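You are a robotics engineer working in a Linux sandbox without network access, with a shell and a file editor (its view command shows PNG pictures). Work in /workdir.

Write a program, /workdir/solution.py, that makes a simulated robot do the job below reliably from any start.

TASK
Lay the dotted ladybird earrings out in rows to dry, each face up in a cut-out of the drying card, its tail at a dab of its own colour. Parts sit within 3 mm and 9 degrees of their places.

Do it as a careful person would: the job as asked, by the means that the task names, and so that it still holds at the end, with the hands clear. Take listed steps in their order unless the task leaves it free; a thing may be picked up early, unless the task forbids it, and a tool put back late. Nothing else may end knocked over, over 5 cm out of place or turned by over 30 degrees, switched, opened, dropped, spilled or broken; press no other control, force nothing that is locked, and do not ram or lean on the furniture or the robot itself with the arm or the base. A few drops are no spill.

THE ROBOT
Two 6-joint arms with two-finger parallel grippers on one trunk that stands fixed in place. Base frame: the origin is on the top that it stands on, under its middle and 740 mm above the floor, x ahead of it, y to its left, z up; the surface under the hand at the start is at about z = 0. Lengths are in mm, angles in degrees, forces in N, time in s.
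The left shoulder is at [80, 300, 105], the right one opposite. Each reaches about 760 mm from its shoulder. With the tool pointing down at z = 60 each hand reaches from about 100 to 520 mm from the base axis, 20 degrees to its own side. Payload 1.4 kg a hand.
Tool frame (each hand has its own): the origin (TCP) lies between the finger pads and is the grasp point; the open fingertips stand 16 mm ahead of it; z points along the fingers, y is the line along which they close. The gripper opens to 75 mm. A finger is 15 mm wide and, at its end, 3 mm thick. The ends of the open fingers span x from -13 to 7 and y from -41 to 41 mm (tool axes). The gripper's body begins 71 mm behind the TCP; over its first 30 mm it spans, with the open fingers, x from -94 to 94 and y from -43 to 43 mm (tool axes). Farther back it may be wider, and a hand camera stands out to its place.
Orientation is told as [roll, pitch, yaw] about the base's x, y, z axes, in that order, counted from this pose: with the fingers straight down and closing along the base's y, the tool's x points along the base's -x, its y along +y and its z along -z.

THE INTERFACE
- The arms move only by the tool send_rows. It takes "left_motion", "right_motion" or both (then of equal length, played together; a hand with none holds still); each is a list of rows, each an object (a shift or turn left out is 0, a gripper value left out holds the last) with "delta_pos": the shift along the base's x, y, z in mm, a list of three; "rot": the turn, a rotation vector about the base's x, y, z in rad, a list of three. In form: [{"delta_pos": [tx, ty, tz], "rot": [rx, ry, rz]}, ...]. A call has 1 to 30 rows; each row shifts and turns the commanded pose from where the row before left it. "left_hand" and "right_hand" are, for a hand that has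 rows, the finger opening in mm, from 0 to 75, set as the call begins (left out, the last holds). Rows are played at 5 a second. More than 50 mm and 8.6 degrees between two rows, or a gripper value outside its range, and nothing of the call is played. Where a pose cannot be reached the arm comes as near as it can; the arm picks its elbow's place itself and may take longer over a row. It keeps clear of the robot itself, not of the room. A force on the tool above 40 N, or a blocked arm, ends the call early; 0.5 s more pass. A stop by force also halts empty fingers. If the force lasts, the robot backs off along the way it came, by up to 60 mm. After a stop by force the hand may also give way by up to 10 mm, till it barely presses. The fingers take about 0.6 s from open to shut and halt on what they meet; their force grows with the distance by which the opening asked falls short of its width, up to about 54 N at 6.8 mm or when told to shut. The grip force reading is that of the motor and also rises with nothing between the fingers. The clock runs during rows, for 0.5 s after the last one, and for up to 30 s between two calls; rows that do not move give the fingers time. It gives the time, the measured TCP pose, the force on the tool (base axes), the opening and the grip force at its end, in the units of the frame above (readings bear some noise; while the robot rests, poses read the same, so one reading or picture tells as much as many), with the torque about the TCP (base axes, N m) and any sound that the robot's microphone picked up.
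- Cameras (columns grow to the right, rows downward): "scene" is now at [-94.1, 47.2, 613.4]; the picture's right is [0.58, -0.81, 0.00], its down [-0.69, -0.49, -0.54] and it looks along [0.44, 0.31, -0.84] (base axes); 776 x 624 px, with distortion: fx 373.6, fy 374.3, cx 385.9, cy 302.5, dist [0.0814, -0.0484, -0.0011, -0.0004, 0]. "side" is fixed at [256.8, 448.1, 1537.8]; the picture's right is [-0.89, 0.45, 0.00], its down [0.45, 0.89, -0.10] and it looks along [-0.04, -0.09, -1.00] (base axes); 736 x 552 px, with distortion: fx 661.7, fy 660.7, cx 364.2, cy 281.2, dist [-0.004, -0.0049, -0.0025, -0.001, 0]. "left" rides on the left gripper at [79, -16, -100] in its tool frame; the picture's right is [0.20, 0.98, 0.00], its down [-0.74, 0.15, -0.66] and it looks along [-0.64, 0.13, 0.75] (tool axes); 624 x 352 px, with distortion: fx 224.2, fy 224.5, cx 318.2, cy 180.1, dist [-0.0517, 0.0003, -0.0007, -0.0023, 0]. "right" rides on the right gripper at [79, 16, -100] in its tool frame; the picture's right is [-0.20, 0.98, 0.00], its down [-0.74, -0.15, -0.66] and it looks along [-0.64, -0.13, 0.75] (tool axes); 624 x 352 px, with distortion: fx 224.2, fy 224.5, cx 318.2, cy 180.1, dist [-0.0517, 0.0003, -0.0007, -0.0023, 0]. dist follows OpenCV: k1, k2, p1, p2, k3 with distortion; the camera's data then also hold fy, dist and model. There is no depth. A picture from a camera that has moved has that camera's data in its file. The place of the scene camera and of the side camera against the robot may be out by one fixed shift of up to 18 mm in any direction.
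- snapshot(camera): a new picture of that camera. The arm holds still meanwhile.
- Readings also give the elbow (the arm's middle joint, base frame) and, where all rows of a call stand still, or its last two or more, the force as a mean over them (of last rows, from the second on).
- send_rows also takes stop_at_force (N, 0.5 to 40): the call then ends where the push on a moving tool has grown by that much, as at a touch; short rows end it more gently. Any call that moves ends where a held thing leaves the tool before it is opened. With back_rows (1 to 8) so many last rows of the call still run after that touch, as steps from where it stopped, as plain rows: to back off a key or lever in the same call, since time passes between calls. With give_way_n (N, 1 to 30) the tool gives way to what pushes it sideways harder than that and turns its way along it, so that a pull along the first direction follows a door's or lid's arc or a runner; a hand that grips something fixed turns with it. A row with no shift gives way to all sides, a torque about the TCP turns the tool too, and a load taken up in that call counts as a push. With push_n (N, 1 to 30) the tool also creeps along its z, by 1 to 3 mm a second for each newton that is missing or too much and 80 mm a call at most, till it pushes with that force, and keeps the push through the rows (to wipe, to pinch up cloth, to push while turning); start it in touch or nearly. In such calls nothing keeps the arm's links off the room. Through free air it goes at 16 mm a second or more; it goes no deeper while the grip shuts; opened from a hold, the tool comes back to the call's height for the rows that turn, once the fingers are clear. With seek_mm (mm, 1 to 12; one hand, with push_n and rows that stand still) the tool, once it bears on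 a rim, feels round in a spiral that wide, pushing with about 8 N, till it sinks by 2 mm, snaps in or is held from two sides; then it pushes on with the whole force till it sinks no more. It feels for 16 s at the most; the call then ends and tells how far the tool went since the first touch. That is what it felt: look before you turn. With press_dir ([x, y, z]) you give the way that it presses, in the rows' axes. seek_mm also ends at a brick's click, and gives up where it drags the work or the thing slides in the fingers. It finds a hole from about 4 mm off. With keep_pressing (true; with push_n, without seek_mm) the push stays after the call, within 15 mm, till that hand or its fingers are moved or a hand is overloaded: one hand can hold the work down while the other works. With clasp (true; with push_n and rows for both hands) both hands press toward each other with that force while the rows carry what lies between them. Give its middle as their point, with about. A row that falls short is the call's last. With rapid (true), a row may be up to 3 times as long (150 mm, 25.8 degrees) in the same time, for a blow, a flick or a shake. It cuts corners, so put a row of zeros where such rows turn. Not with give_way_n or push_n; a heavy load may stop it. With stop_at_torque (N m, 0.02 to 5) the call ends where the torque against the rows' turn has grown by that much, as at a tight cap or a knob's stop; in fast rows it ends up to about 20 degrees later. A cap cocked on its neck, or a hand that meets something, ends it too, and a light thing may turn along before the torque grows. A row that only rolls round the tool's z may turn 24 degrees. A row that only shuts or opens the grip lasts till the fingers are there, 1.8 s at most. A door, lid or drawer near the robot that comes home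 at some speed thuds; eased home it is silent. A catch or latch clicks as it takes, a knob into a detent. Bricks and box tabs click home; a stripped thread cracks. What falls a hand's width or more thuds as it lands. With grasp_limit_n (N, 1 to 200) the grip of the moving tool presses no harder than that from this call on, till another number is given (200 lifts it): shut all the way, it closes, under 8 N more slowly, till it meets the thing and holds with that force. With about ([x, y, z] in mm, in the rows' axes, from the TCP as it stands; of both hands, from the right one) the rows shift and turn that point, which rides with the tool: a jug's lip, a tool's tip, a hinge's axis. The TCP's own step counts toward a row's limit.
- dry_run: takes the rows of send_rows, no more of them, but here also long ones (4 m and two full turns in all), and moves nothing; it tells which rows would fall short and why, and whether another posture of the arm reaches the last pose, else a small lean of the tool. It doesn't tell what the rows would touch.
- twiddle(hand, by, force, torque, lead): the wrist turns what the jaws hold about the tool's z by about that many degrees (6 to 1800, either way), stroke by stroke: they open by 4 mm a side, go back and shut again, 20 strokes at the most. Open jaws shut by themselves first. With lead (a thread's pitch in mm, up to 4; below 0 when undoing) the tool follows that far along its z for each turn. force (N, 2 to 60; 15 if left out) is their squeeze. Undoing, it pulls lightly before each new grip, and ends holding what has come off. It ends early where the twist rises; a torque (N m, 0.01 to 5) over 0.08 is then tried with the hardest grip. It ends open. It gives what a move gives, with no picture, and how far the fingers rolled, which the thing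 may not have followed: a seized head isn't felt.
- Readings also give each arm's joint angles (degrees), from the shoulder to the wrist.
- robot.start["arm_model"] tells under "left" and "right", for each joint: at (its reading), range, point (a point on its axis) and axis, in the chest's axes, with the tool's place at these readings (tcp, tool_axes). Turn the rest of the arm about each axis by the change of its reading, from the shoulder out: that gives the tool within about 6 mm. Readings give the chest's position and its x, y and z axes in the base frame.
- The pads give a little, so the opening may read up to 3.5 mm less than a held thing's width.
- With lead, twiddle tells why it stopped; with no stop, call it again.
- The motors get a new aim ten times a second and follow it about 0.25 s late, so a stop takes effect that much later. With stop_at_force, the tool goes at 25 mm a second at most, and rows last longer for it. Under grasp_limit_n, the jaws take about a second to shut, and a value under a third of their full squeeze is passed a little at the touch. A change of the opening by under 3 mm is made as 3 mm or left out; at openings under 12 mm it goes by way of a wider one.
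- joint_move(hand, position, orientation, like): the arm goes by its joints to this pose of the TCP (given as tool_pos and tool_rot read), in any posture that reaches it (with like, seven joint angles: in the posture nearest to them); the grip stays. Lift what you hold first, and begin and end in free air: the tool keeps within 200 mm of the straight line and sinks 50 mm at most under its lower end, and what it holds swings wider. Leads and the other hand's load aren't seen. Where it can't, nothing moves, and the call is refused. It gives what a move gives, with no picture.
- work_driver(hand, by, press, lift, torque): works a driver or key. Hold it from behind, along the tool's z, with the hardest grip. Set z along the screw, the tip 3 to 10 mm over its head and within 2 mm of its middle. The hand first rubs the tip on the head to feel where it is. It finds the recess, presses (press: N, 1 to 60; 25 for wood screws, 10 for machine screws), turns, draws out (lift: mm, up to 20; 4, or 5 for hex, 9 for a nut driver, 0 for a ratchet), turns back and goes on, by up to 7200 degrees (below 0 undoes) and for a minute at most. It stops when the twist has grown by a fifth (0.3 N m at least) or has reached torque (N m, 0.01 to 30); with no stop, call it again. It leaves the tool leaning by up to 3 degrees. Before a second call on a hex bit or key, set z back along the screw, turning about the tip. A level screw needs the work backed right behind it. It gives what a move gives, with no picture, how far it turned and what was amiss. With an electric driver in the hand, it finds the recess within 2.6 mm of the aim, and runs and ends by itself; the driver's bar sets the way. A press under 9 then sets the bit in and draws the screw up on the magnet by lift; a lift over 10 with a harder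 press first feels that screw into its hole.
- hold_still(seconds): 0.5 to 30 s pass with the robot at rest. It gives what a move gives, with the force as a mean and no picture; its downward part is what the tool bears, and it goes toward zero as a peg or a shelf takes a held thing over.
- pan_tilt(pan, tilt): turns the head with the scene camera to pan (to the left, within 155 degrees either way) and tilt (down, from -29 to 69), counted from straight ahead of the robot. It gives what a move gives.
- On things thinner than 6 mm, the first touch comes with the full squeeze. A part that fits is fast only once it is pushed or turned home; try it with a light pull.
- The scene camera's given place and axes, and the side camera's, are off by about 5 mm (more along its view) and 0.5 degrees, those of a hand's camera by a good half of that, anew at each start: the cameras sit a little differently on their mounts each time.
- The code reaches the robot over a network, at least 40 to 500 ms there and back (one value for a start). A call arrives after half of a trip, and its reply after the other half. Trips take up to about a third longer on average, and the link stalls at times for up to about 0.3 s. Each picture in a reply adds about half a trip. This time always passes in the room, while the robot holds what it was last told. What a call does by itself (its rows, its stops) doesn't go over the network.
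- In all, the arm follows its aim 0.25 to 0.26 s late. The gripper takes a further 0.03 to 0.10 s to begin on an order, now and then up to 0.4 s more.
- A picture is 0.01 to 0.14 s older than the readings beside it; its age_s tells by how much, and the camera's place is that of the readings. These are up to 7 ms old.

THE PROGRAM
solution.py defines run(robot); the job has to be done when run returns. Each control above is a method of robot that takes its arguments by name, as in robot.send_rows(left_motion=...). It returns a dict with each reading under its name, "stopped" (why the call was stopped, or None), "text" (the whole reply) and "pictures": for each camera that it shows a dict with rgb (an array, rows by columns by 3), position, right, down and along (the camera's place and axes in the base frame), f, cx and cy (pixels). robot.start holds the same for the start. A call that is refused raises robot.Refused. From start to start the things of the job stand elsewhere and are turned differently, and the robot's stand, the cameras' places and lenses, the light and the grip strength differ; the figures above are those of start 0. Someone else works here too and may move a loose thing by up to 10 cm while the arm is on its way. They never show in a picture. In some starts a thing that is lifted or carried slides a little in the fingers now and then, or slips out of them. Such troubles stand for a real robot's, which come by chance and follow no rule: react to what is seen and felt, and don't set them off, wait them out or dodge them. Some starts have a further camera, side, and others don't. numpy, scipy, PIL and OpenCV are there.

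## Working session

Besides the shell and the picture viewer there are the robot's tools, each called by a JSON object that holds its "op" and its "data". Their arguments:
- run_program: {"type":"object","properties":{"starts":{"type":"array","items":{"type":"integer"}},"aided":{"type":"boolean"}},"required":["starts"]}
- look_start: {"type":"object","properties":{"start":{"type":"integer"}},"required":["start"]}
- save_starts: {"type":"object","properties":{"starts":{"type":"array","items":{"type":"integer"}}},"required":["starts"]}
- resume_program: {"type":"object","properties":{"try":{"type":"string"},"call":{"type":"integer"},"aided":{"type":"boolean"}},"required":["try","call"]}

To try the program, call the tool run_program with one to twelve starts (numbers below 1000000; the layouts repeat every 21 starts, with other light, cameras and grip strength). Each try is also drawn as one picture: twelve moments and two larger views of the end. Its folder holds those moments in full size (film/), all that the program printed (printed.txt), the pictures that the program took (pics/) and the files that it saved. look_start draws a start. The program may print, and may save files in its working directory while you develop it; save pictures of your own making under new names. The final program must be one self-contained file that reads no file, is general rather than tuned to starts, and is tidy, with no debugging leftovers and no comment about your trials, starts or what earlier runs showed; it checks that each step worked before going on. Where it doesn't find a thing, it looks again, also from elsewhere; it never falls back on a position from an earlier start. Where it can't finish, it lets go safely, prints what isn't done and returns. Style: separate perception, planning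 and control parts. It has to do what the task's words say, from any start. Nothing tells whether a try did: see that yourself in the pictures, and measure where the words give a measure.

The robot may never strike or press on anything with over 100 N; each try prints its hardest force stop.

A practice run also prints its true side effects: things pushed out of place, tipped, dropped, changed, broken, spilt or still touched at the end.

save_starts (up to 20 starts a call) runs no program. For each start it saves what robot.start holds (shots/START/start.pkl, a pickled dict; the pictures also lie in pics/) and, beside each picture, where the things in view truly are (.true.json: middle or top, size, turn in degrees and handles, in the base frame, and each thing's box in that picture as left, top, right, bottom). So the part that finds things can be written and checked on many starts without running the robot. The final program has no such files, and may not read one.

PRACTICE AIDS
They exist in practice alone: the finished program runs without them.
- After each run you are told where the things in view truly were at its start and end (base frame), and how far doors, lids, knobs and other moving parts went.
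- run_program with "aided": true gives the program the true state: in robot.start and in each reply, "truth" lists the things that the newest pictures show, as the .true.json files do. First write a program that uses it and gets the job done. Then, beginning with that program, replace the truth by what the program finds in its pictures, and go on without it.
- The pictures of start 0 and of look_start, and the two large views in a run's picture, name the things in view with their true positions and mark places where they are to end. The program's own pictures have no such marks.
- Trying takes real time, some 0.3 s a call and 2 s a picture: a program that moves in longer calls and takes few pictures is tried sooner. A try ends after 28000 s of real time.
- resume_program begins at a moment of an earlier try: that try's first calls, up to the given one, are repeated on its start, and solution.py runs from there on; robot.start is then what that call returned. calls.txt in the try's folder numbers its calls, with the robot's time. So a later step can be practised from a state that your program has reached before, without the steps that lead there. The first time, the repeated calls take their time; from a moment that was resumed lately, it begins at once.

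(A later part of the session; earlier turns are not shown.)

{"op": "run_program", "data": {"starts": [127,129,130,131,132,133,135,136,137,144,145,146]}}

```text
start 127: the program ran to its end; ended at 1377 s after 833 calls; force stops 0; side effects: none; picture: runs/027_start127/film.png
truly, at the start (base frame, mm): drying card middle [263.0, 59.0, 6.0], turned -92.0 degrees; red ladybird earring middle [272.0, -143.0, 5.0], turned -135.0 degrees; red ladybird earring middle [178.0, -210.0, 5.0], turned 154.0 degrees; yellow ladybird earring middle [234.0, 367.0, 5.0], turned 129.0 degrees; green ladybird earring middle [120.0, -165.0, 5.0], turned 34.0 degrees; green ladybird earring middle [267.0, 431.0, 5.0], turned -128.0 degrees; white ladybird earring middle [396.0, -2.0, 5.0], turned 89.0 degrees; white ladybird earring middle [408.0, 364.0, 5.0], turned 107.0 degrees; green ladybird earring middle [441.0, -201.0, 5.0], turned -93.0 degrees; green ladybird earring middle [166.0, 285.0, 5.0], turned 144.0 degrees; white ladybird earring middle [413.0, -148.0, 5.0], turned 165.0 degrees; white ladybird earring middle [376.0, 265.0, 5.0], turned -87.0 degrees; red ladybird earring middle [314.0, -228.0, 5.0], turned -70.0 degrees; red ladybird earring middle [336.0, -171.0, 5.0], turned 43.0 degrees; yellow ladybird earring middle [388.0, 204.0, 5.0], turned -18.0 degrees; yellow ladybird earring middle [294.0, 298.0, 5.0], turned -58.0 degrees
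truly, at the end (base frame, mm): drying card middle [263.0, 59.0, 6.0], turned -92.0 degrees; red ladybird earring middle [315.0, 183.0, 13.0], turned -92.0 degrees; red ladybird earring middle [313.0, 148.0, 13.0], turned -91.0 degrees; yellow ladybird earring middle [229.0, -67.0, 13.0], turned -91.0 degrees; yellow ladybird earring middle [230.0, -31.0, 13.0], turned -91.0 degrees; green ladybird earring middle [309.0, 3.0, 13.0], turned -92.0 degrees; green ladybird earring middle [236.0, 186.0, 13.0], turned -91.0 degrees; white ladybird earring middle [234.0, 114.0, 13.0], turned -91.0 degrees; white ladybird earring middle [307.0, -69.0, 13.0], turned -92.0 degrees; green ladybird earring middle [310.0, 39.0, 13.0], turned -92.0 degrees; green ladybird earring middle [234.0, 148.0, 13.0], turned -92.0 degrees; white ladybird earring middle [233.0, 78.0, 13.0], turned -92.0 degrees; white ladybird earring middle [308.0, -33.0, 13.0], turned -92.0 degrees; red ladybird earring middle [232.0, 42.0, 13.0], turned -92.0 degrees; red ladybird earring middle [231.0, 6.0, 13.0], turned -91.0 degrees; yellow ladybird earring middle [312.0, 111.0, 13.0], turned -91.0 degrees
All earrings lie in their cut-outs.

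start 129: the program ran to its end; ended at 1452 s after 780 calls; force stops 0; side effects: none; picture: runs/027_start129/film.png
truly, at the start (base frame, mm): drying card middle [275.0, 160.0, 6.0], turned -90.0 degrees; red ladybird earring middle [263.0, -49.0, 5.0], turned -156.0 degrees; red ladybird earring middle [114.0, -178.0, 5.0], turned 77.0 degrees; yellow ladybird earring middle [405.0, 547.0, 5.0], turned 51.0 degrees; yellow ladybird earring middle [-10.0, 353.0, 5.0], turned -24.0 degrees; green ladybird earring middle [120.0, 115.0, 5.0], turned -148.0 degrees; green ladybird earring middle [231.0, 464.0, 5.0], turned 52.0 degrees; white ladybird earring middle [420.0, -45.0, 5.0], turned -32.0 degrees; white ladybird earring middle [352.0, 437.0, 5.0], turned -2.0 degrees; green ladybird earring middle [411.0, -109.0, 5.0], turned 121.0 degrees; green ladybird earring middle [132.0, 249.0, 5.0], turned 142.0 degrees; white ladybird earring middle [325.0, -164.0, 5.0], turned -13.0 degrees; white ladybird earring middle [423.0, 294.0, 5.0], turned -58.0 degrees; red ladybird earring middle [188.0, -168.0, 5.0], turned 124.0 degrees; red ladybird earring middle [319.0, -56.0, 5.0], turned -136.0 degrees; yellow ladybird earring middle [412.0, 368.0, 5.0], turned -73.0 degrees
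truly, at the end (base frame, mm): drying card middle [275.0, 160.0, 6.0], turned -90.0 degrees; red ladybird earring middle [245.0, 142.0, 13.0], turned -90.0 degrees; red ladybird earring middle [323.0, 251.0, 13.0], turned -90.0 degrees; yellow ladybird earring middle [324.0, 179.0, 13.0], turned -91.0 degrees; yellow ladybird earring middle [245.0, 69.0, 13.0], turned -90.0 degrees; green ladybird earring middle [246.0, 286.0, 13.0], turned -90.0 degrees; green ladybird earring middle [324.0, 106.0, 13.0], turned -89.0 degrees; white ladybird earring middle [323.0, 70.0, 13.0], turned -90.0 degrees; white ladybird earring middle [245.0, 214.0, 13.0], turned -89.0 degrees; green ladybird earring middle [324.0, 142.0, 13.0], turned -90.0 degrees; green ladybird earring middle [246.0, 249.0, 13.0], turned -89.0 degrees; white ladybird earring middle [323.0, 34.0, 13.0], turned -90.0 degrees; white ladybird earring middle [245.0, 177.0, 13.0], turned -90.0 degrees; red ladybird earring middle [245.0, 106.0, 13.0], turned -90.0 degrees; red ladybird earring middle [324.0, 286.0, 13.0], turned -90.0 degrees; yellow ladybird earring middle [323.0, 214.0, 13.0], turned -90.0 degrees
All earrings lie in their cut-outs.

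start 130: the program ran to its end; ended at 1261 s after 814 calls; force stops 0; side effects: none; picture: runs/027_start130/film.png
truly, at the start (base frame, mm): drying card middle [242.0, 78.0, 6.0], turned 2.0 degrees; red ladybird earring middle [335.0, -57.0, 5.0], turned 175.0 degrees; red ladybird earring middle [68.0, -132.0, 5.0], turned -112.0 degrees; yellow ladybird earring middle [341.0, 392.0, 5.0], turned -149.0 degrees; green ladybird earring middle [158.0, -71.0, 5.0], turned 166.0 degrees; green ladybird earring middle [270.0, 394.0, 5.0], turned -85.0 degrees; white ladybird earring middle [442.0, 15.0, 5.0], turned -171.0 degrees; white ladybird earring middle [410.0, 456.0, 5.0], turned -76.0 degrees; green ladybird earring middle [439.0, -160.0, 5.0], turned -140.0 degrees; green ladybird earring middle [296.0, 207.0, 5.0], turned 34.0 degrees; white ladybird earring middle [257.0, -155.0, 5.0], turned 5.0 degrees; white ladybird earring middle [231.0, 205.0, 5.0], turned -60.0 degrees; red ladybird earring middle [242.0, -229.0, 5.0], turned -63.0 degrees; red ladybird earring middle [361.0, -126.0, 5.0], turned 96.0 degrees; yellow ladybird earring middle [447.0, 285.0, 5.0], turned -99.0 degrees; yellow ladybird earring middle [225.0, 277.0, 5.0], turned -29.0 degrees
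truly, at the end (base frame, mm): drying card middle [242.0, 78.0, 6.0], turned 2.0 degrees; red ladybird earring middle [150.0, 124.0, 13.0], turned 2.0 degrees; red ladybird earring middle [115.0, 124.0, 13.0], turned 1.0 degrees; yellow ladybird earring middle [223.0, 126.0, 13.0], turned 0.0 degrees; yellow ladybird earring middle [369.0, 52.0, 13.0], turned 1.0 degrees; green ladybird earring middle [116.0, 45.0, 13.0], turned 1.0 degrees; green ladybird earring middle [295.0, 128.0, 13.0], turned 2.0 degrees; white ladybird earring middle [367.0, 130.0, 13.0], turned 1.0 degrees; white ladybird earring middle [332.0, 129.0, 13.0], turned 2.0 degrees; green ladybird earring middle [154.0, 47.0, 13.0], turned 1.0 degrees; green ladybird earring middle [259.0, 127.0, 13.0], turned 2.0 degrees; white ladybird earring middle [189.0, 46.0, 13.0], turned 2.0 degrees; white ladybird earring middle [225.0, 48.0, 13.0], turned 1.0 degrees; red ladybird earring middle [297.0, 50.0, 13.0], turned 1.0 degrees; red ladybird earring middle [261.0, 49.0, 13.0], turned 2.0 degrees; yellow ladybird earring middle [333.0, 51.0, 13.0], turned 1.0 degrees
All earrings lie in their cut-outs.

start 131: the program ran to its end; ended at 1401 s after 779 calls; force stops 0; side effects: none; picture: runs/027_start131/film.png
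truly, at the start (base frame, mm): drying card middle [244.0, 61.0, 6.0], turned -93.0 degrees; red ladybird earring middle [240.0, -197.0, 5.0], turned -135.0 degrees; red ladybird earring middle [156.0, -241.0, 5.0], turned 43.0 degrees; yellow ladybird earring middle [359.0, 342.0, 5.0], turned -66.0 degrees; yellow ladybird earring middle [283.0, 400.0, 5.0], turned 9.0 degrees; green ladybird earring middle [82.0, -99.0, 5.0], turned 20.0 degrees; green ladybird earring middle [270.0, 330.0, 5.0], turned -56.0 degrees; white ladybird earring middle [402.0, -76.0, 5.0], turned -96.0 degrees; white ladybird earring middle [359.0, 392.0, 5.0], turned 64.0 degrees; green ladybird earring middle [382.0, -305.0, 5.0], turned -29.0 degrees; green ladybird earring middle [198.0, 320.0, 5.0], turned 56.0 degrees; white ladybird earring middle [269.0, -265.0, 5.0], turned 176.0 degrees; white ladybird earring middle [381.0, 183.0, 5.0], turned -69.0 degrees; red ladybird earring middle [204.0, -317.0, 5.0], turned -87.0 degrees; red ladybird earring middle [316.0, -157.0, 5.0], turned -133.0 degrees; yellow ladybird earring middle [340.0, 273.0, 5.0], turned -35.0 degrees
truly, at the end (base frame, mm): drying card middle [244.0, 61.0, 6.0], turned -93.0 degrees; red ladybird earring middle [297.0, 148.0, 13.0], turned -92.0 degrees; red ladybird earring middle [211.0, 9.0, 13.0], turned -93.0 degrees; yellow ladybird earring middle [293.0, 76.0, 13.0], turned -93.0 degrees; yellow ladybird earring middle [209.0, -27.0, 13.0], turned -94.0 degrees; green ladybird earring middle [290.0, 4.0, 13.0], turned -93.0 degrees; green ladybird earring middle [219.0, 152.0, 13.0], turned -93.0 degrees; white ladybird earring middle [287.0, -32.0, 13.0], turned -93.0 degrees; white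 ladybird earring middle [216.0, 81.0, 13.0], turned -94.0 degrees; green ladybird earring middle [291.0, 40.0, 13.0], turned -94.0 degrees; green ladybird earring middle [221.0, 189.0, 13.0], turned -94.0 degrees; white ladybird earring middle [286.0, -67.0, 15.0], turned -92.0 degrees; white ladybird earring middle [218.0, 117.0, 13.0], turned -93.0 degrees; red ladybird earring middle [213.0, 44.0, 13.0], turned -94.0 degrees; red ladybird earring middle [299.0, 185.0, 13.0], turned -92.0 degrees; yellow ladybird earring middle [208.0, -63.0, 13.0], turned -94.0 degrees
All earrings lie in their cut-outs.

start 132: the program ran to its end; ended at 1773 s after 887 calls; force stops 0; side effects: none; picture: runs/027_start132/film.png
truly, at the start (base frame, mm): drying card middle [245.0, 2.0, 6.0], turned 12.0 degrees; red ladybird earring middle [204.0, -182.0, 5.0], turned 77.0 degrees; red ladybird earring middle [164.0, -339.0, 5.0], turned 44.0 degrees; yellow ladybird earring middle [387.0, 355.0, 5.0], turned 13.0 degrees; yellow ladybird earring middle [338.0, 246.0, 5.0], turned -99.0 degrees; green ladybird earring middle [265.0, -217.0, 5.0], turned 149.0 degrees; green ladybird earring middle [260.0, 280.0, 5.0], turned -166.0 degrees; white ladybird earring middle [442.0, -237.0, 5.0], turned 81.0 degrees; white ladybird earring middle [455.0, 322.0, 5.0], turned -60.0 degrees; green ladybird earring middle [527.0, -301.0, 5.0], turned 60.0 degrees; green ladybird earring middle [154.0, 189.0, 5.0], turned -169.0 degrees; white ladybird earring middle [340.0, -317.0, 5.0], turned 5.0 degrees; white ladybird earring middle [352.0, 169.0, 5.0], turned 13.0 degrees; red ladybird earring middle [231.0, -303.0, 5.0], turned 174.0 degrees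; red ladybird earring middle [367.0, -197.0, 5.0], turned -87.0 degrees; yellow ladybird earring middle [438.0, 166.0, 5.0], turned -36.0 degrees
truly, at the end (base frame, mm): drying card middle [245.0, 2.0, 6.0], turned 12.0 degrees; red ladybird earring middle [112.0, 23.0, 13.0], turned 12.0 degrees; red ladybird earring middle [304.0, -17.0, 13.0], turned 13.0 degrees; yellow ladybird earring middle [339.0, -10.0, 13.0], turned 12.0 degrees; yellow ladybird earring middle [218.0, 45.0, 13.0], turned 12.0 degrees; green ladybird earring middle [163.0, -46.0, 13.0], turned 12.0 degrees; green ladybird earring middle [287.0, 60.0, 13.0], turned 12.0 degrees; white ladybird earring middle [233.0, -32.0, 13.0], turned 12.0 degrees; white ladybird earring middle [358.0, 75.0, 13.0], turned 12.0 degrees; green ladybird earring middle [128.0, -54.0, 13.0], turned 12.0 degrees; green ladybird earring middle [253.0, 53.0, 13.0], turned 12.0 degrees; white ladybird earring middle [197.0, -40.0, 13.0], turned 12.0 degrees; white ladybird earring middle [323.0, 67.0, 13.0], turned 11.0 degrees; red ladybird earring middle [269.0, -24.0, 13.0], turned 12.0 degrees; red ladybird earring middle [147.0, 29.0, 13.0], turned 12.0 degrees; yellow ladybird earring middle [375.0, -1.0, 13.0], turned 12.0 degrees
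All earrings lie in their cut-outs.

start 133: the program ran to its end; ended at 1130 s after 725 calls; force stops 0; side effects: none; picture: runs/027_start133/film.png
truly, at the start (base frame, mm): drying card middle [261.0, 342.0, 6.0], turned -90.0 degrees; red ladybird earring middle [293.0, 141.0, 5.0], turned -120.0 degrees; red ladybird earring middle [127.0, 219.0, 5.0], turned -77.0 degrees; yellow ladybird earring middle [354.0, 682.0, 5.0], turned -107.0 degrees; yellow ladybird earring middle [157.0, 606.0, 5.0], turned 170.0 degrees; green ladybird earring middle [89.0, 110.0, 5.0], turned -25.0 degrees; green ladybird earring middle [277.0, 634.0, 5.0], turned 29.0 degrees; white ladybird earring middle [389.0, 149.0, 5.0], turned 1.0 degrees; white ladybird earring middle [430.0, 581.0, 5.0], turned -93.0 degrees; green ladybird earring middle [449.0, 39.0, 5.0], turned 95.0 degrees; green ladybird earring middle [21.0, 433.0, 5.0], turned -5.0 degrees; white ladybird earring middle [393.0, 34.0, 5.0], turned 172.0 degrees; white ladybird earring middle [355.0, 556.0, 5.0], turned -63.0 degrees; red ladybird earring middle [165.0, 107.0, 5.0], turned 139.0 degrees; red ladybird earring middle [435.0, 130.0, 5.0], turned -158.0 degrees; yellow ladybird earring middle [425.0, 454.0, 5.0], turned 178.0 degrees
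truly, at the end (base frame, mm): drying card middle [306.0, 334.0, 6.0], turned -90.0 degrees; red ladybird earring middle [354.0, 424.0, 13.0], turned -90.0 degrees; red ladybird earring middle [277.0, 316.0, 13.0], turned -90.0 degrees; yellow ladybird earring middle [355.0, 388.0, 13.0], turned -90.0 degrees; yellow ladybird earring middle [276.0, 207.0, 13.0], turned -90.0 degrees; green ladybird earring middle [276.0, 459.0, 13.0], turned -91.0 degrees; green ladybird earring middle [354.0, 280.0, 13.0], turned -89.0 degrees; white ladybird earring middle [276.0, 387.0, 13.0], turned -90.0 degrees; white ladybird earring middle [354.0, 208.0, 13.0], turned -87.0 degrees; green ladybird earring middle [355.0, 316.0, 13.0], turned -89.0 degrees; green ladybird earring middle [276.0, 423.0, 13.0], turned -90.0 degrees; white ladybird earring middle [354.0, 244.0, 13.0], turned -90.0 degrees; white ladybird earring middle [276.0, 351.0, 13.0], turned -90.0 degrees; red ladybird earring middle [276.0, 279.0, 13.0], turned -90.0 degrees; red ladybird earring middle [354.0, 460.0, 13.0], turned -89.0 degrees; yellow ladybird earring middle [355.0, 352.0, 13.0], turned -90.0 degrees
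All earrings lie in their cut-outs.

start 135: the program ran to its end; ended at 1189 s after 673 calls; force stops 0; side effects: none; picture: runs/027_start135/film.png
truly, at the start (base frame, mm): drying card middle [223.0, 306.0, 6.0], turned -93.0 degrees; red ladybird earring middle [167.0, 77.0, 5.0], turned -150.0 degrees; red ladybird earring middle [84.0, -10.0, 5.0], turned -105.0 degrees; yellow ladybird earring middle [319.0, 649.0, 5.0], turned -115.0 degrees; yellow ladybird earring middle [15.0, 439.0, 5.0], turned 41.0 degrees; green ladybird earring middle [59.0, 141.0, 5.0], turned 56.0 degrees; green ladybird earring middle [186.0, 609.0, 5.0], turned -164.0 degrees; white ladybird earring middle [348.0, 168.0, 5.0], turned 178.0 degrees; white ladybird earring middle [265.0, 640.0, 5.0], turned 168.0 degrees; green ladybird earring middle [457.0, -41.0, 5.0], turned -102.0 degrees; green ladybird earring middle [55.0, 511.0, 5.0], turned -2.0 degrees; white ladybird earring middle [229.0, 69.0, 5.0], turned -42.0 degrees; white ladybird earring middle [298.0, 506.0, 5.0], turned -39.0 degrees; red ladybird earring middle [215.0, -41.0, 5.0], turned -93.0 degrees; red ladybird earring middle [336.0, 79.0, 5.0], turned -107.0 degrees; yellow ladybird earring middle [355.0, 325.0, 5.0], turned -52.0 degrees
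truly, at the end (base frame, mm): drying card middle [223.0, 306.0, 6.0], turned -93.0 degrees; red ladybird earring middle [276.0, 393.0, 13.0], turned -93.0 degrees; red ladybird earring middle [191.0, 253.0, 13.0], turned -93.0 degrees; yellow ladybird earring middle [274.0, 358.0, 13.0], turned -93.0 degrees; yellow ladybird earring middle [189.0, 218.0, 13.0], turned -92.0 degrees; green ladybird earring middle [200.0, 433.0, 13.0], turned -93.0 degrees; green ladybird earring middle [269.0, 249.0, 13.0], turned -92.0 degrees; white ladybird earring middle [197.0, 361.0, 13.0], turned -93.0 degrees; white ladybird earring middle [195.0, 325.0, 13.0], turned -93.0 degrees; green ladybird earring middle [197.0, 397.0, 13.0], turned -93.0 degrees; green ladybird earring middle [271.0, 285.0, 13.0], turned -93.0 degrees; white ladybird earring middle [267.0, 213.0, 13.0], turned -93.0 degrees; white ladybird earring middle [265.0, 177.0, 13.0], turned -93.0 degrees; red ladybird earring middle [193.0, 289.0, 13.0], turned -93.0 degrees; red ladybird earring middle [278.0, 429.0, 13.0], turned -93.0 degrees; yellow ladybird earring middle [272.0, 321.0, 13.0], turned -93.0 degrees
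All earrings lie in their cut-outs.

start 136: the program ran to its end; ended at 997 s after 648 calls; force stops 0; side effects: none; picture: runs/027_start136/film.png
truly, at the start (base frame, mm): drying card middle [225.0, 410.0, 6.0], turned -90.0 degrees; red ladybird earring middle [254.0, 199.0, 5.0], turned -130.0 degrees; red ladybird earring middle [74.0, 87.0, 5.0], turned 156.0 degrees; yellow ladybird earring middle [215.0, 756.0, 5.0], turned -22.0 degrees; yellow ladybird earring middle [88.0, 620.0, 5.0], turned -106.0 degrees; green ladybird earring middle [129.0, 173.0, 5.0], turned -162.0 degrees; green ladybird earring middle [283.0, 682.0, 5.0], turned -124.0 degrees; white ladybird earring middle [361.0, 294.0, 5.0], turned 4.0 degrees; white ladybird earring middle [389.0, 656.0, 5.0], turned -158.0 degrees; green ladybird earring middle [356.0, 84.0, 5.0], turned -71.0 degrees; green ladybird earring middle [15.0, 446.0, 5.0], turned 113.0 degrees; white ladybird earring middle [176.0, 188.0, 5.0], turned -12.0 degrees; white ladybird earring middle [281.0, 610.0, 5.0], turned -58.0 degrees; red ladybird earring middle [227.0, 103.0, 5.0], turned 63.0 degrees; red ladybird earring middle [326.0, 144.0, 5.0], turned 166.0 degrees; yellow ladybird earring middle [357.0, 544.0, 5.0], turned 21.0 degrees
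truly, at the end (base frame, mm): drying card middle [225.0, 410.0, 6.0], turned -90.0 degrees; red ladybird earring middle [274.0, 536.0, 13.0], turned -90.0 degrees; red ladybird earring middle [273.0, 501.0, 13.0], turned -91.0 degrees; yellow ladybird earring middle [195.0, 283.0, 13.0], turned -89.0 degrees; yellow ladybird earring middle [273.0, 428.0, 13.0], turned -89.0 degrees; green ladybird earring middle [195.0, 500.0, 13.0], turned -89.0 degrees; green ladybird earring middle [274.0, 355.0, 13.0], turned -90.0 degrees; white ladybird earring middle [195.0, 464.0, 13.0], turned -91.0 degrees; white ladybird earring middle [273.0, 320.0, 13.0], turned -90.0 degrees; green ladybird earring middle [273.0, 392.0, 13.0], turned -91.0 degrees; green ladybird earring middle [195.0, 536.0, 13.0], turned -90.0 degrees; white ladybird earring middle [196.0, 428.0, 13.0], turned -90.0 degrees; white ladybird earring middle [273.0, 284.0, 13.0], turned -90.0 degrees; red ladybird earring middle [195.0, 392.0, 13.0], turned -90.0 degrees; red ladybird earring middle [194.0, 355.0, 13.0], turned -91.0 degrees; yellow ladybird earring middle [195.0, 320.0, 13.0], turned -89.0 degrees
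All earrings lie in their cut-outs.

start 137: the program ran to its end; ended at 5464 s after 3331 calls; force stops 0; side effects: none; picture: runs/027_start137/film.png
truly, at the start (base frame, mm): drying card middle [275.0, 160.0, 6.0], turned -90.0 degrees; red ladybird earring middle [276.0, -53.0, 5.0], turned -146.0 degrees; red ladybird earring middle [30.0, -146.0, 5.0], turned -134.0 degrees; yellow ladybird earring middle [221.0, 418.0, 5.0], turned -175.0 degrees; yellow ladybird earring middle [164.0, 393.0, 5.0], turned 162.0 degrees; green ladybird earring middle [93.0, -31.0, 5.0], turned -126.0 degrees; green ladybird earring middle [180.0, 510.0, 5.0], turned 73.0 degrees; white ladybird earring middle [458.0, -64.0, 5.0], turned 74.0 degrees; white ladybird earring middle [373.0, 487.0, 5.0], turned 76.0 degrees; green ladybird earring middle [442.0, -185.0, 5.0], turned -66.0 degrees; green ladybird earring middle [127.0, 239.0, 5.0], turned 146.0 degrees; white ladybird earring middle [263.0, -178.0, 5.0], turned 98.0 degrees; white ladybird earring middle [321.0, 367.0, 5.0], turned 103.0 degrees; red ladybird earring middle [355.0, -149.0, 5.0], turned -44.0 degrees; red ladybird earring middle [359.0, -66.0, 5.0], turned -134.0 degrees; yellow ladybird earring middle [437.0, 259.0, 5.0], turned 122.0 degrees
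truly, at the end (base frame, mm): drying card middle [275.0, 160.0, 6.0], turned -90.0 degrees; red ladybird earring middle [245.0, 142.0, 13.0], turned -91.0 degrees; red ladybird earring middle [324.0, 286.0, 13.0], turned -89.0 degrees; yellow ladybird earring middle [245.0, 70.0, 13.0], turned -90.0 degrees; yellow ladybird earring middle [164.0, 393.0, 5.0], turned 162.0 degrees; green ladybird earring middle [93.0, -31.0, 5.0], turned -126.0 degrees; green ladybird earring middle [180.0, 510.0, 5.0], turned 73.0 degrees; white ladybird earring middle [458.0, -64.0, 5.0], turned 74.0 degrees; white ladybird earring middle [373.0, 487.0, 5.0], turned 76.0 degrees; green ladybird earring middle [442.0, -185.0, 5.0], turned -66.0 degrees; green ladybird earring middle [127.0, 239.0, 5.0], turned 146.0 degrees; white ladybird earring middle [263.0, -178.0, 5.0], turned 98.0 degrees; white ladybird earring middle [321.0, 367.0, 5.0], turned 103.0 degrees; red ladybird earring middle [323.0, 250.0, 13.0], turned -90.0 degrees; red ladybird earring middle [245.0, 106.0, 13.0], turned -89.0 degrees; yellow ladybird earring middle [245.0, 34.0, 13.0], turned -89.0 degrees
Not done: no earring was seated at these dabs: yellow, green, green, white, white, green, green, white, white

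start 144: the program ran to its end; ended at 1429 s after 835 calls; force stops 0; side effects: none; picture: runs/027_start144/film.png
truly, at the start (base frame, mm): drying card middle [332.0, -28.0, 6.0], turned -87.0 degrees; red ladybird earring middle [275.0, -233.0, 5.0], turned 90.0 degrees; red ladybird earring middle [224.0, -278.0, 5.0], turned 127.0 degrees; yellow ladybird earring middle [329.0, 283.0, 5.0], turned 29.0 degrees; yellow ladybird earring middle [225.0, 233.0, 5.0], turned -168.0 degrees; green ladybird earring middle [175.0, -204.0, 5.0], turned -167.0 degrees; green ladybird earring middle [326.0, 227.0, 5.0], turned -95.0 degrees; white ladybird earring middle [422.0, -231.0, 5.0], turned -56.0 degrees; white ladybird earring middle [439.0, 288.0, 5.0], turned -142.0 degrees; green ladybird earring middle [444.0, -372.0, 5.0], turned 67.0 degrees; green ladybird earring middle [112.0, 105.0, 5.0], turned 4.0 degrees; white ladybird earring middle [414.0, -280.0, 5.0], turned -87.0 degrees; white ladybird earring middle [390.0, 167.0, 5.0], turned 77.0 degrees; red ladybird earring middle [378.0, -346.0, 5.0], turned -69.0 degrees; red ladybird earring middle [346.0, -240.0, 5.0], turned 86.0 degrees; yellow ladybird earring middle [465.0, 223.0, 5.0], turned 29.0 degrees
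truly, at the end (base frame, mm): drying card middle [332.0, -28.0, 6.0], turned -87.0 degrees; red ladybird earring middle [305.0, -83.0, 13.0], turned -87.0 degrees; red ladybird earring middle [302.0, -47.0, 13.0], turned -87.0 degrees; yellow ladybird earring middle [306.0, -119.0, 13.0], turned -88.0 degrees; yellow ladybird earring middle [376.0, 29.0, 13.0], turned -86.0 degrees; green ladybird earring middle [382.0, -79.0, 13.0], turned -87.0 degrees; green ladybird earring middle [296.0, 97.0, 13.0], turned -87.0 degrees; white ladybird earring middle [385.0, -151.0, 13.0], turned -88.0 degrees; white ladybird earring middle [383.0, -115.0, 13.0], turned -88.0 degrees; green ladybird earring middle [380.0, -43.0, 13.0], turned -86.0 degrees; green ladybird earring middle [297.0, 61.0, 13.0], turned -88.0 degrees; white ladybird earring middle [301.0, -11.0, 13.0], turned -88.0 degrees; white ladybird earring middle [298.0, 25.0, 13.0], turned -87.0 degrees; red ladybird earring middle [373.0, 101.0, 13.0], turned -88.0 degrees; red ladybird earring middle [375.0, 64.0, 13.0], turned -88.0 degrees; yellow ladybird earring middle [379.0, -8.0, 13.0], turned -87.0 degrees
All earrings lie in their cut-outs.

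start 145: the program ran to its end; ended at 1357 s after 844 calls; force stops 0; side effects: none; picture: runs/027_start145/film.png
truly, at the start (base frame, mm): drying card middle [241.0, -42.0, 6.0], turned -101.0 degrees; red ladybird earring middle [265.0, -275.0, 5.0], turned -141.0 degrees; red ladybird earring middle [134.0, -337.0, 5.0], turned -93.0 degrees; yellow ladybird earring middle [264.0, 365.0, 5.0], turned 34.0 degrees; yellow ladybird earring middle [182.0, 266.0, 5.0], turned 83.0 degrees; green ladybird earring middle [52.0, -145.0, 5.0], turned 122.0 degrees; green ladybird earring middle [306.0, 290.0, 5.0], turned -103.0 degrees; white ladybird earring middle [423.0, -232.0, 5.0], turned -1.0 degrees; white ladybird earring middle [388.0, 280.0, 5.0], turned 126.0 degrees; green ladybird earring middle [496.0, -282.0, 5.0], turned 37.0 degrees; green ladybird earring middle [78.0, 52.0, 5.0], turned -146.0 degrees; white ladybird earring middle [355.0, -324.0, 5.0], turned 103.0 degrees; white ladybird earring middle [405.0, 125.0, 5.0], turned -78.0 degrees; red ladybird earring middle [278.0, -348.0, 5.0], turned -162.0 degrees; red ladybird earring middle [368.0, -254.0, 5.0], turned -69.0 degrees; yellow ladybird earring middle [378.0, 178.0, 5.0], turned -119.0 degrees
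truly, at the end (base frame, mm): drying card middle [241.0, -42.0, 6.0], turned -101.0 degrees; red ladybird earring middle [202.0, -89.0, 13.0], turned -100.0 degrees; red ladybird earring middle [311.0, 73.0, 13.0], turned -99.0 degrees; yellow ladybird earring middle [297.0, 2.0, 13.0], turned -101.0 degrees; yellow ladybird earring middle [195.0, -126.0, 13.0], turned -100.0 degrees; green ladybird earring middle [285.0, -69.0, 13.0], turned -100.0 degrees; green ladybird earring middle [235.0, 87.0, 13.0], turned -101.0 degrees; white ladybird earring middle [265.0, -175.0, 13.0], turned -100.0 degrees; white ladybird earring middle [271.0, -140.0, 13.0], turned -102.0 degrees; green ladybird earring middle [279.0, -104.0, 13.0], turned -101.0 degrees; green ladybird earring middle [229.0, 52.0, 13.0], turned -100.0 degrees; white ladybird earring middle [215.0, -19.0, 13.0], turned -100.0 degrees; white ladybird earring middle [221.0, 16.0, 13.0], turned -100.0 degrees; red ladybird earring middle [209.0, -55.0, 13.0], turned -100.0 degrees; red ladybird earring middle [305.0, 38.0, 13.0], turned -99.0 degrees; yellow ladybird earring middle [291.0, -34.0, 13.0], turned -100.0 degrees
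All earrings lie in their cut-outs.

start 146: the program ran to its end; ended at 1168 s after 731 calls; force stops 0; side effects: none; picture: runs/027_start146/film.png
truly, at the start (base frame, mm): drying card middle [239.0, -47.0, 6.0], turned 137.0 degrees; red ladybird earring middle [272.0, -282.0, 5.0], turned -129.0 degrees; red ladybird earring middle [179.0, -313.0, 5.0], turned -8.0 degrees; yellow ladybird earring middle [477.0, 189.0, 5.0], turned -91.0 degrees; yellow ladybird earring middle [53.0, 160.0, 5.0], turned -125.0 degrees; green ladybird earring middle [207.0, -249.0, 5.0], turned -127.0 degrees; green ladybird earring middle [230.0, 313.0, 5.0], turned -68.0 degrees; white ladybird earring middle [408.0, -269.0, 5.0], turned -56.0 degrees; white ladybird earring middle [395.0, 356.0, 5.0], turned 80.0 degrees; green ladybird earring middle [411.0, -314.0, 5.0], turned 87.0 degrees; green ladybird earring middle [208.0, 187.0, 5.0], turned 162.0 degrees; white ladybird earring middle [439.0, -368.0, 5.0], turned 9.0 degrees; white ladybird earring middle [379.0, 247.0, 5.0], turned -124.0 degrees; red ladybird earring middle [279.0, -343.0, 5.0], turned 154.0 degrees; red ladybird earring middle [335.0, -272.0, 5.0], turned -139.0 degrees; yellow ladybird earring middle [292.0, 240.0, 5.0], turned -76.0 degrees
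truly, at the end (base frame, mm): drying card middle [239.0, -47.0, 6.0], turned 137.0 degrees; red ladybird earring middle [298.0, -168.0, 13.0], turned 136.0 degrees; red ladybird earring middle [272.0, -144.0, 13.0], turned 137.0 degrees; yellow ladybird earring middle [220.0, -95.0, 13.0], turned 138.0 degrees; yellow ladybird earring middle [246.0, -119.0, 13.0], turned 137.0 degrees; green ladybird earring middle [326.0, -86.0, 13.0], turned 137.0 degrees; green ladybird earring middle [167.0, -45.0, 13.0], turned 137.0 degrees; white ladybird earring middle [141.0, -20.0, 13.0], turned 137.0 degrees; white ladybird earring middle [299.0, -62.0, 13.0], turned 136.0 degrees; green ladybird earring middle [351.0, -112.0, 13.0], turned 137.0 degrees; green ladybird earring middle [193.0, -70.0, 13.0], turned 136.0 degrees; white ladybird earring middle [115.0, 5.0, 13.0], turned 136.0 degrees; white ladybird earring middle [273.0, -37.0, 13.0], turned 136.0 degrees; red ladybird earring middle [247.0, -13.0, 13.0], turned 137.0 degrees; red ladybird earring middle [220.0, 12.0, 13.0], turned 138.0 degrees; yellow ladybird earring middle [195.0, 37.0, 13.0], turned 137.0 degrees
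All earrings lie in their cut-outs.
```

```bash
cd /workdir; md5sum solution.py; wc -l src/*.py; ls runs | tail -30; ls runs/027_start137; cat runs/027_start137/printed.txt
```

```text
332bda341295d13026ed41fa693fcdb5  solution.py
    18 src/00_head.py
   286 src/10_geometry.py
    59 src/15_hand.py
   176 src/20_card.py
   196 src/30_earring.py
   145 src/35_room.py
   110 src/40_model.py
   208 src/45_scene.py
   388 src/50_plan.py
   229 src/60_control.py
   404 src/70_job.py
  2219 total
024_start61
024_start62
025_start100
025_start101
025_start78
025_start81
025_start84
025_start86
025_start89
025_start92
025_start93
025_start96
025_start97
025_start98
026_start107
026_start117
026_start120
026_start96
027_start127
027_start129
027_start130
027_start131
027_start132
027_start133
027_start135
027_start136
027_start137
027_start144
027_start145
027_start146
calls.txt
film
film.png
pics
printed.txt
solution.py
Not done: no earring was seated at these dabs: yellow, green, green, white, white, green, green, white, white
```

```bash
cd /workdir; cat src/70_job.py
```

```text
# ======================================================================================
# The job
# ======================================================================================

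class Job:
    """Takes the earrings to the card colour by colour, checking each step."""

    HEAD_POSES = ((50, 58), (0, 60), (-50, 58))
    VIEW_HEIGHTS = ((45.0, 80.0, 130.0), (120.0, 80.0, 170.0))
    PICK_TOLERANCE = np.r_[1.5, 1.5, 3.0, rad([2, 2, 2.5])]
    SEAT_TOLERANCE = np.r_[0.4, 0.4, 1.5, rad([2.5, 2.5, 1.0])]
    DRIFT = pose(place=(0.45, 0.0, 0.0))      # of an earring from the fingers to its rest, in the tool frame
    RELEASE = pose(place=(-0.3, 0.0, DROP))   # from a seat; a round tail slides in, but a hook would catch
    MOST_TURNS, MOST_HANDLINGS = 150, 10

    def __init__(self, robot):
        self.robot = robot
        self.arms = [Arm(robot, hand) for hand in ("left", "right")]
        self.scene = Scene()
        self.planner = Planner(self.scene, self.arms)
        self.turns = 0

    # ---- looking -----------------------------------------------------------------------

    def scene_picture(self, data):
        """A picture from the scene camera, with its true pose and what the robot hides in it."""
        picture = Picture(data)
        picture.pose = self.scene.head.camera(picture.read_pose)
        capsules = [MAST] + [capsule for arm in self.arms for capsule in arm_capsules(arm.kinematics, arm.links)]
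        picture.hidden = robot_cover(picture.pose, capsules, [arm.kinematics.base for arm in self.arms])
        self.scene.balance(picture, "scene")
        return picture

    def look_round(self):
        """Scene pictures of the whole table, from which the card's place is brought up to date."""
        for shift in (0, 20, -20):
            pictures = []
            for pan, tilt in self.HEAD_POSES:
                self.robot.pan_tilt(pan=pan + shift, tilt=tilt)
                pictures.append(self.scene_picture(self.robot.snapshot(camera="scene")["pictures"]["scene"]))
            if self.scene.find_card(pictures):
                return pictures
        raise Setback("the card isn't to be seen")

    def survey(self, extra=()):
        for arm in self.arms:
            self.park(arm)
        self.scene.survey(self.look_round(), extra)

    def look(self, arm):
        picture = arm.look()
        self.scene.balance(picture, arm.hand)
        return picture

    def look_at(self, place, heights, slope=None, most_risk=BARRED):
        """Bring a hand's camera over a place; returns that arm and its picture."""
        (_, tool, risk), arm = min(((self.planner.view(arm, place, heights, slope), arm) for arm in self.arms),
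                                   key=lambda entry: entry[0][0])
        if not risk < most_risk:
            raise Unreachable("there is no safe view of that place")
        if arm.parked or not arm.calibrated:
            self.use(arm)
            tool = self.planner.view(arm, place, heights, slope)[1]
        self.go(arm, tool)
        return arm, self.look(arm)

    def inspect(self, earring):
        """See how an earring lies, and strike it off the list if it is seated or isn't there."""
        for heights in self.VIEW_HEIGHTS:
            _, picture = self.look_at(earring.place[:3, 3], heights)
            slot = self.scene.slot_under(earring)
            if slot is not None and self.scene.is_seated(picture, self.card_in(picture), slot):
                self.scene.loose.remove(earring)
                self.scene.filled[slot] = True
                return
            if self.scene.find_earring(picture, earring):
                return
        self.scene.loose.remove(earring)
        self.scene.false_spots.append(earring.place)
        self.scene.scan(picture, earring.place[:3, 3])

    def card_in(self, picture, held=None):
        """The card's pose in a hand's picture, where it has to be near its last place."""
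        before, card = self.scene.card, self.scene.track_card(picture, held)
        if card is None or not same_place(before, card):
            raise Setback("the card has been moved")
        return card

    # ---- moving ------------------------------------------------------------------------

    def reach(self, arm, links, opening):
        """Go along a clear way to these link angles."""
        for least_rounds in (0, 3, 6):
            path = self.planner.route(arm, links, opening, least_rounds)
            if path is not None:
                with suppress(Unreachable):
                    return arm.follow(path, opening if arm.held is None else None, rehearse=True)
        self.planner.avoid(arm, links)
        raise Unreachable("no clear way was found")

    def go(self, arm, tool, opening=OPEN):
        self.reach(arm, arm.model.solve(tool), opening)

    def rise(self, arm):
        """Lift the fingertips clear of the work."""
        height = apply(arm.tool, TIP[None])[0, 2]
        if height < HOVER - 3:
            arm.slide(raised(arm.tool, HOVER + CARD_TOP / 2 - height))

    def park(self, arm):
        for tries_left in (2, 1, 0):
            try:
                if not arm.parked:
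                    self.rise(arm)
                    self.reach(arm, HOME, OPEN)
                    arm.park()
            except Setback:
                self.planner.avoid(arm, arm.links)
                if not tries_left:
                    raise

    def use(self, arm):
        """Make this the working arm, with the other one out of its way."""
        if arm.parked and not all(each.parked for each in self.arms):
            self.survey()
        for _ in range(3):
            if not arm.calibrated:
                self.calibrate(arm)
        if not arm.calibrated:
            raise Setback(f"the {arm.hand} hand's place can't be told from the card")
        if arm.parked:
            arm.unpark()

    def calibrate(self, arm):
        """Learn where a hand truly is from views of the card, which has to lie still meanwhile."""
        card, views, pictures = self.scene.card, [], []
        arm.model.adopt(ArmModel.USUAL)
        if arm.parked:
            arm.unpark()
        for tool in self.planner.card_views(arm, 11):
            try:
                self.go(arm, tool, WIDE_OPEN)
            except Unreachable:
                continue
            pictures.append(self.look(arm))
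            seen = self.scene.sight_card(pictures[-1], search=len(views) < 3)
            if seen is not None:
                views.append((arm.read, arm.command, seen))
                arm.model.calibrate(views, card)
        steady = len(views) >= 6
        if steady:
            fingertips = find_fingertips(pictures, arm.model.mount, arm.opening)
            steady = np.sort(arm.model.calibrate(views, card, fingertips))[-2] < 3
        self.survey()
        arm.calibrated = steady and same_place(card, self.scene.card)

    # ---- handling ----------------------------------------------------------------------

    def come_over(self, arm, earring, grasp):
        """Bring the fingers over an earring for this grasp; returns whether it lies as planned for."""
        planned = earring.place
        self.go(arm, raised(planned @ grasp, HOVER))
        if not self.scene.find_earring(self.look(arm), earring):
            self.planner.avoid(arm, arm.links, 3)
        return earring.checked and same_place(planned, earring.place, 10, rad(8))

    def come_down(self, arm, place, grasp):
        """Rest the fingertips at a grasp of an earring's place; returns how much higher the table is felt."""
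        arm.slide(raised(place @ grasp, 4), rehearse=True)
        arm.settle(lambda: (inverse(grasp), raised(place, 4)), self.PICK_TOLERANCE, 6)
        arm.touch_down(place @ grasp)
        return arm.miss(arm.links, inverse(grasp), place)[2]

    def pick(self, arm, earring, grasp):
        """Close the fingers on the earring below them and lift it."""
        place, lead = earring.place, np.eye(4)
        for play in (3.0, 4.0):
            aim = place @ lead
            place = raised(place, self.come_down(arm, aim, grasp))
            picture = self.look(arm)
            fit = fit_lying(picture, place, earring.colour, 5, rad([-8, -4, 0, 4, 8]))
            if fit is not None:
                place = picture.pose @ fit.seen
            elif place[2, 3] > earring.place[2, 3] + 5:
                raise Setback("the fingers don't come down beside the earring")
            if np.all(np.abs(arm.miss(arm.links, inverse(grasp), place)[:2]) < play):
                break
            lead = flat_pose(*-0.6 * arm.miss(arm.links, inverse(grasp), aim)[:2], 0.0)
            arm.slide(raised(arm.tool, 4))
        else:
            raise Setback("the fingers don't come to the earring's middle")
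        held = inverse(arm.tool) @ place
        held[1, 3] = 0.0
        arm.set_fingers(0.0)
        arm.held = held
        if not 12 < arm.opening < 25:
            raise Setback("the fingers didn't close on the earring")
        arm.slide(raised(arm.tool, HOVER))
        held = fit_held(self.look(arm), arm.model.mount, arm.held, earring.colour)
        if held is not None:
            arm.held = held

    def drag(self, arm, earring, grip, spot):
        """Draw the earring below the fingers toward a spot by its hook."""
        arm.set_fingers(0.0)
        self.come_down(arm, earring.place, grip)
        arm.scrape((spot - earring.place)[:2, 3])
        earring.place = spot
        self.rise(arm)

    def seat(self, arm, earring, slot):
        """Line the held earring up over its cut-out, let it drop in and check how it lies."""
        def aim():
            picture = self.look(arm)
            held = fit_held(picture, arm.model.mount, arm.held, earring.colour)
            if held is None or not same_place(inverse(arm.held) @ held, np.eye(4), 1.2, rad(5)):
                raise Setback("the earring has slid in the fingers")
            if not same_place(inverse(arm.held) @ held, np.eye(4), 0.75, rad(2.7)):
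                arm.held = held
            return self.DRIFT @ arm.held, self.card_in(picture, arm.tool @ arm.held) @ SEATS[slot] @ self.RELEASE

        self.go(arm, raised(self.scene.card @ SEATS[slot] @ inverse(arm.held), DROP + 22))
        arm.slide(raised(aim()[1] @ inverse(arm.held), 1.0), rehearse=True)
        if arm.settle(aim, self.SEAT_TOLERANCE, 14) > 2:
            self.scene.reopen(slot)
            raise Setback("the earring doesn't come to its cut-out")
        self.let_go(arm, earring)
        self.scene.sightings[slot].clear()
        picture = self.look(arm)
        if self.scene.is_seated(picture, self.card_in(picture), slot):
            self.scene.loose.remove(earring)
            self.scene.filled[slot] = True

    def put_down(self, arm, earring, spot):
        tool = spot @ inverse(arm.held)
        self.go(arm, raised(tool, HOVER))
        arm.slide(raised(tool, 4), rehearse=True)
        arm.touch_down(tool)
        self.let_go(arm, earring)

    def let_go(self, arm, earring):
        earring.place, earring.checked = self.scene.resting(arm.tool @ arm.held), False
        arm.held = None
        arm.set_fingers(OPEN)
        arm.slide(raised(arm.tool, HOVER))

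    def handle(self, earring):
        """Take one step with this earring: look at it, or move it toward its cut-out."""
        if not earring.checked:
            return self.inspect(earring)
        transfer = self.planner.transfer(earring)
        if transfer is None:
            earring.handled = self.MOST_HANDLINGS
        elif transfer.arm.parked:
            self.use(transfer.arm)
        elif self.come_over(transfer.arm, earring, transfer.grasp):
            earring.handled, earring.checked = earring.handled + 1, False
            self.carry_out(transfer, earring)

    def carry_out(self, transfer, earring):
        if transfer.dragged:
            return self.drag(transfer.arm, earring, transfer.grasp, transfer.spot)
        self.pick(transfer.arm, earring, transfer.grasp)
        if transfer.slot is None:
            self.put_down(transfer.arm, earring, transfer.spot)
        else:
            self.seat(transfer.arm, earring, transfer.slot)

    def empty_hand(self, arm, earring):
        """Put down what a hand holds, on a free part of the table if that can be reached."""
        for _ in range(3):
            if arm.held is None or arm.opening < 12:
                break
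            with suppress(Setback):
                self.rise(arm)
                self.reach(arm, HOME, OPEN)
                self.look_round()
            try:
                self.put_down(arm, earring, self.planner.resting_spot(arm, earring, arm.held))
            except Setback:
                self.planner.avoid(arm, arm.links)
        if arm.held is not None:
            with suppress(Setback):
                self.let_go(arm, earring)

    def attempt(self, step, *arguments, earring=None):
        """Take a step; after a setback, empty the hand and, unless a move was merely left out, look round anew."""
        try:
            step(*arguments)
        except (Setback, self.robot.Refused) as setback:
            if earring is not None:
                earring.handled += 1
            harmless = isinstance(setback, Unreachable)
            for arm in (arm for arm in self.arms if not arm.parked):
                if not harmless:
                    self.planner.avoid(arm, arm.links, 12 if isinstance(setback, Halted) else 2)
                self.empty_hand(arm, earring)
                with suppress(Setback):
                    self.rise(arm)
            if harmless:
                return
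            self.survey()
        self.turns += 1

    # ---- the whole ---------------------------------------------------------------------

    def candidates(self, colour):
        return [earring for earring in self.scene.loose
                if earring.colour == colour and earring.handled < self.MOST_HANDLINGS]

    def search(self, colour):
        """Look for a missing earring with the scene camera, then with the hands."""
        self.survey()
        for points in self.planner.lookouts():
            while len(points) and not self.candidates(colour):
                place = self.planner.next_lookout(points)
                distances = np.linalg.norm(points - place, axis=1)
                done = distances < 30
                with suppress(Unreachable):
                    arm, picture = self.look_at(place, self.VIEW_HEIGHTS[1], most_risk=14)
                    self.scene.scan(picture, place)
                    done |= (distances < 125) & self.planner.in_sight(arm, picture.pose, points)
                points = points[~done]

    def lay_out(self, colour):
        """Fill the cut-outs of one colour."""
        searches = 0
        while self.scene.open_slots(colour).size and self.turns < self.MOST_TURNS:
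            earring = min(self.candidates(colour), key=self.planner.urgency, default=None)
            seen = sum(each.checked and each.colour == colour for each in self.scene.loose)
            if earring is not None:
                self.attempt(self.handle, earring, earring=earring)
            elif searches < 2 and seen < self.scene.open_slots(colour).size:
                searches += 1
                self.attempt(self.search, colour)
            else:
                return

    def check_slots(self, slot, due):
        """Look at a filled cut-out and its due neighbours from a new side; strike off those that prove
        open or have now been seen from two sides."""
        scene = self.scene
        near = [other for other in due if apart(SEATS[other], SEATS[slot]) < 50]
        middle = (scene.card @ SEATS[near])[:, :3, 3].mean(0)
        _, picture = self.look_at(middle, self.VIEW_HEIGHTS[0], scene.new_slope(slot))
        card = self.card_in(picture)
        for other in near:
            if not scene.is_seated(picture, card, other):
                scene.reopen(other)
            if not scene.filled[other] or scene.parallax(other)[0] > 0.4:
                due.remove(other)

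    def check_card(self):
        """Look again at every filled cut-out; only views from two sides show a hook that rests on the edge."""
        due = list(np.flatnonzero(self.scene.filled))
        for slot in np.repeat(due, 3):
            if slot in due:
                self.attempt(self.check_slots, slot, due)

    def work(self):
        """Survey the table, lay the colours out in turn and go over the card until it is complete."""
        first = self.scene_picture(self.robot.start["pictures"]["scene"])
        for arm in self.arms:
            arm.glide(np.r_[arm.links[0], HOME[1:]], OPEN)
            arm.glide(HOME)
            arm.park()
        self.survey([first])
        self.attempt(self.use, min(self.arms, key=lambda arm: apart(pose(place=arm.kinematics.base), self.scene.card)))
        for _ in range(3):
            for earring in self.scene.loose:
                earring.handled = min(earring.handled, self.MOST_HANDLINGS - 4)
            for colour in range(len(COLOURS)):
                self.lay_out(colour)
            self.check_card()
            if self.scene.filled.all():
                break

    def stand_down(self):
        """Put down what a hand still holds and take the hands clear, as far as that can be done."""
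        for arm in self.arms:
            with suppress(Setback, self.robot.Refused):
                if arm.held is not None:
                    self.empty_hand(arm, Earring(arm.tool @ arm.held, 0))
                self.park(arm)

    def report(self):
        missing = [COLOURS[dab] if dab >= 0 else "unknown" for dab in self.scene.dabs[~self.scene.filled]]
        if missing:
            print("Not done: no earring was seated at these dabs:", ", ".join(missing))
        else:
            print("All earrings lie in their cut-outs.")


def run(robot):
    """Do the job; whatever stops it, end with empty hands and tell what is left undone."""
    job = Job(robot)
    try:
        job.work()
    except Exception as trouble:
        print("Stopped early:", repr(trouble))
    job.stand_down()
    job.report()
```

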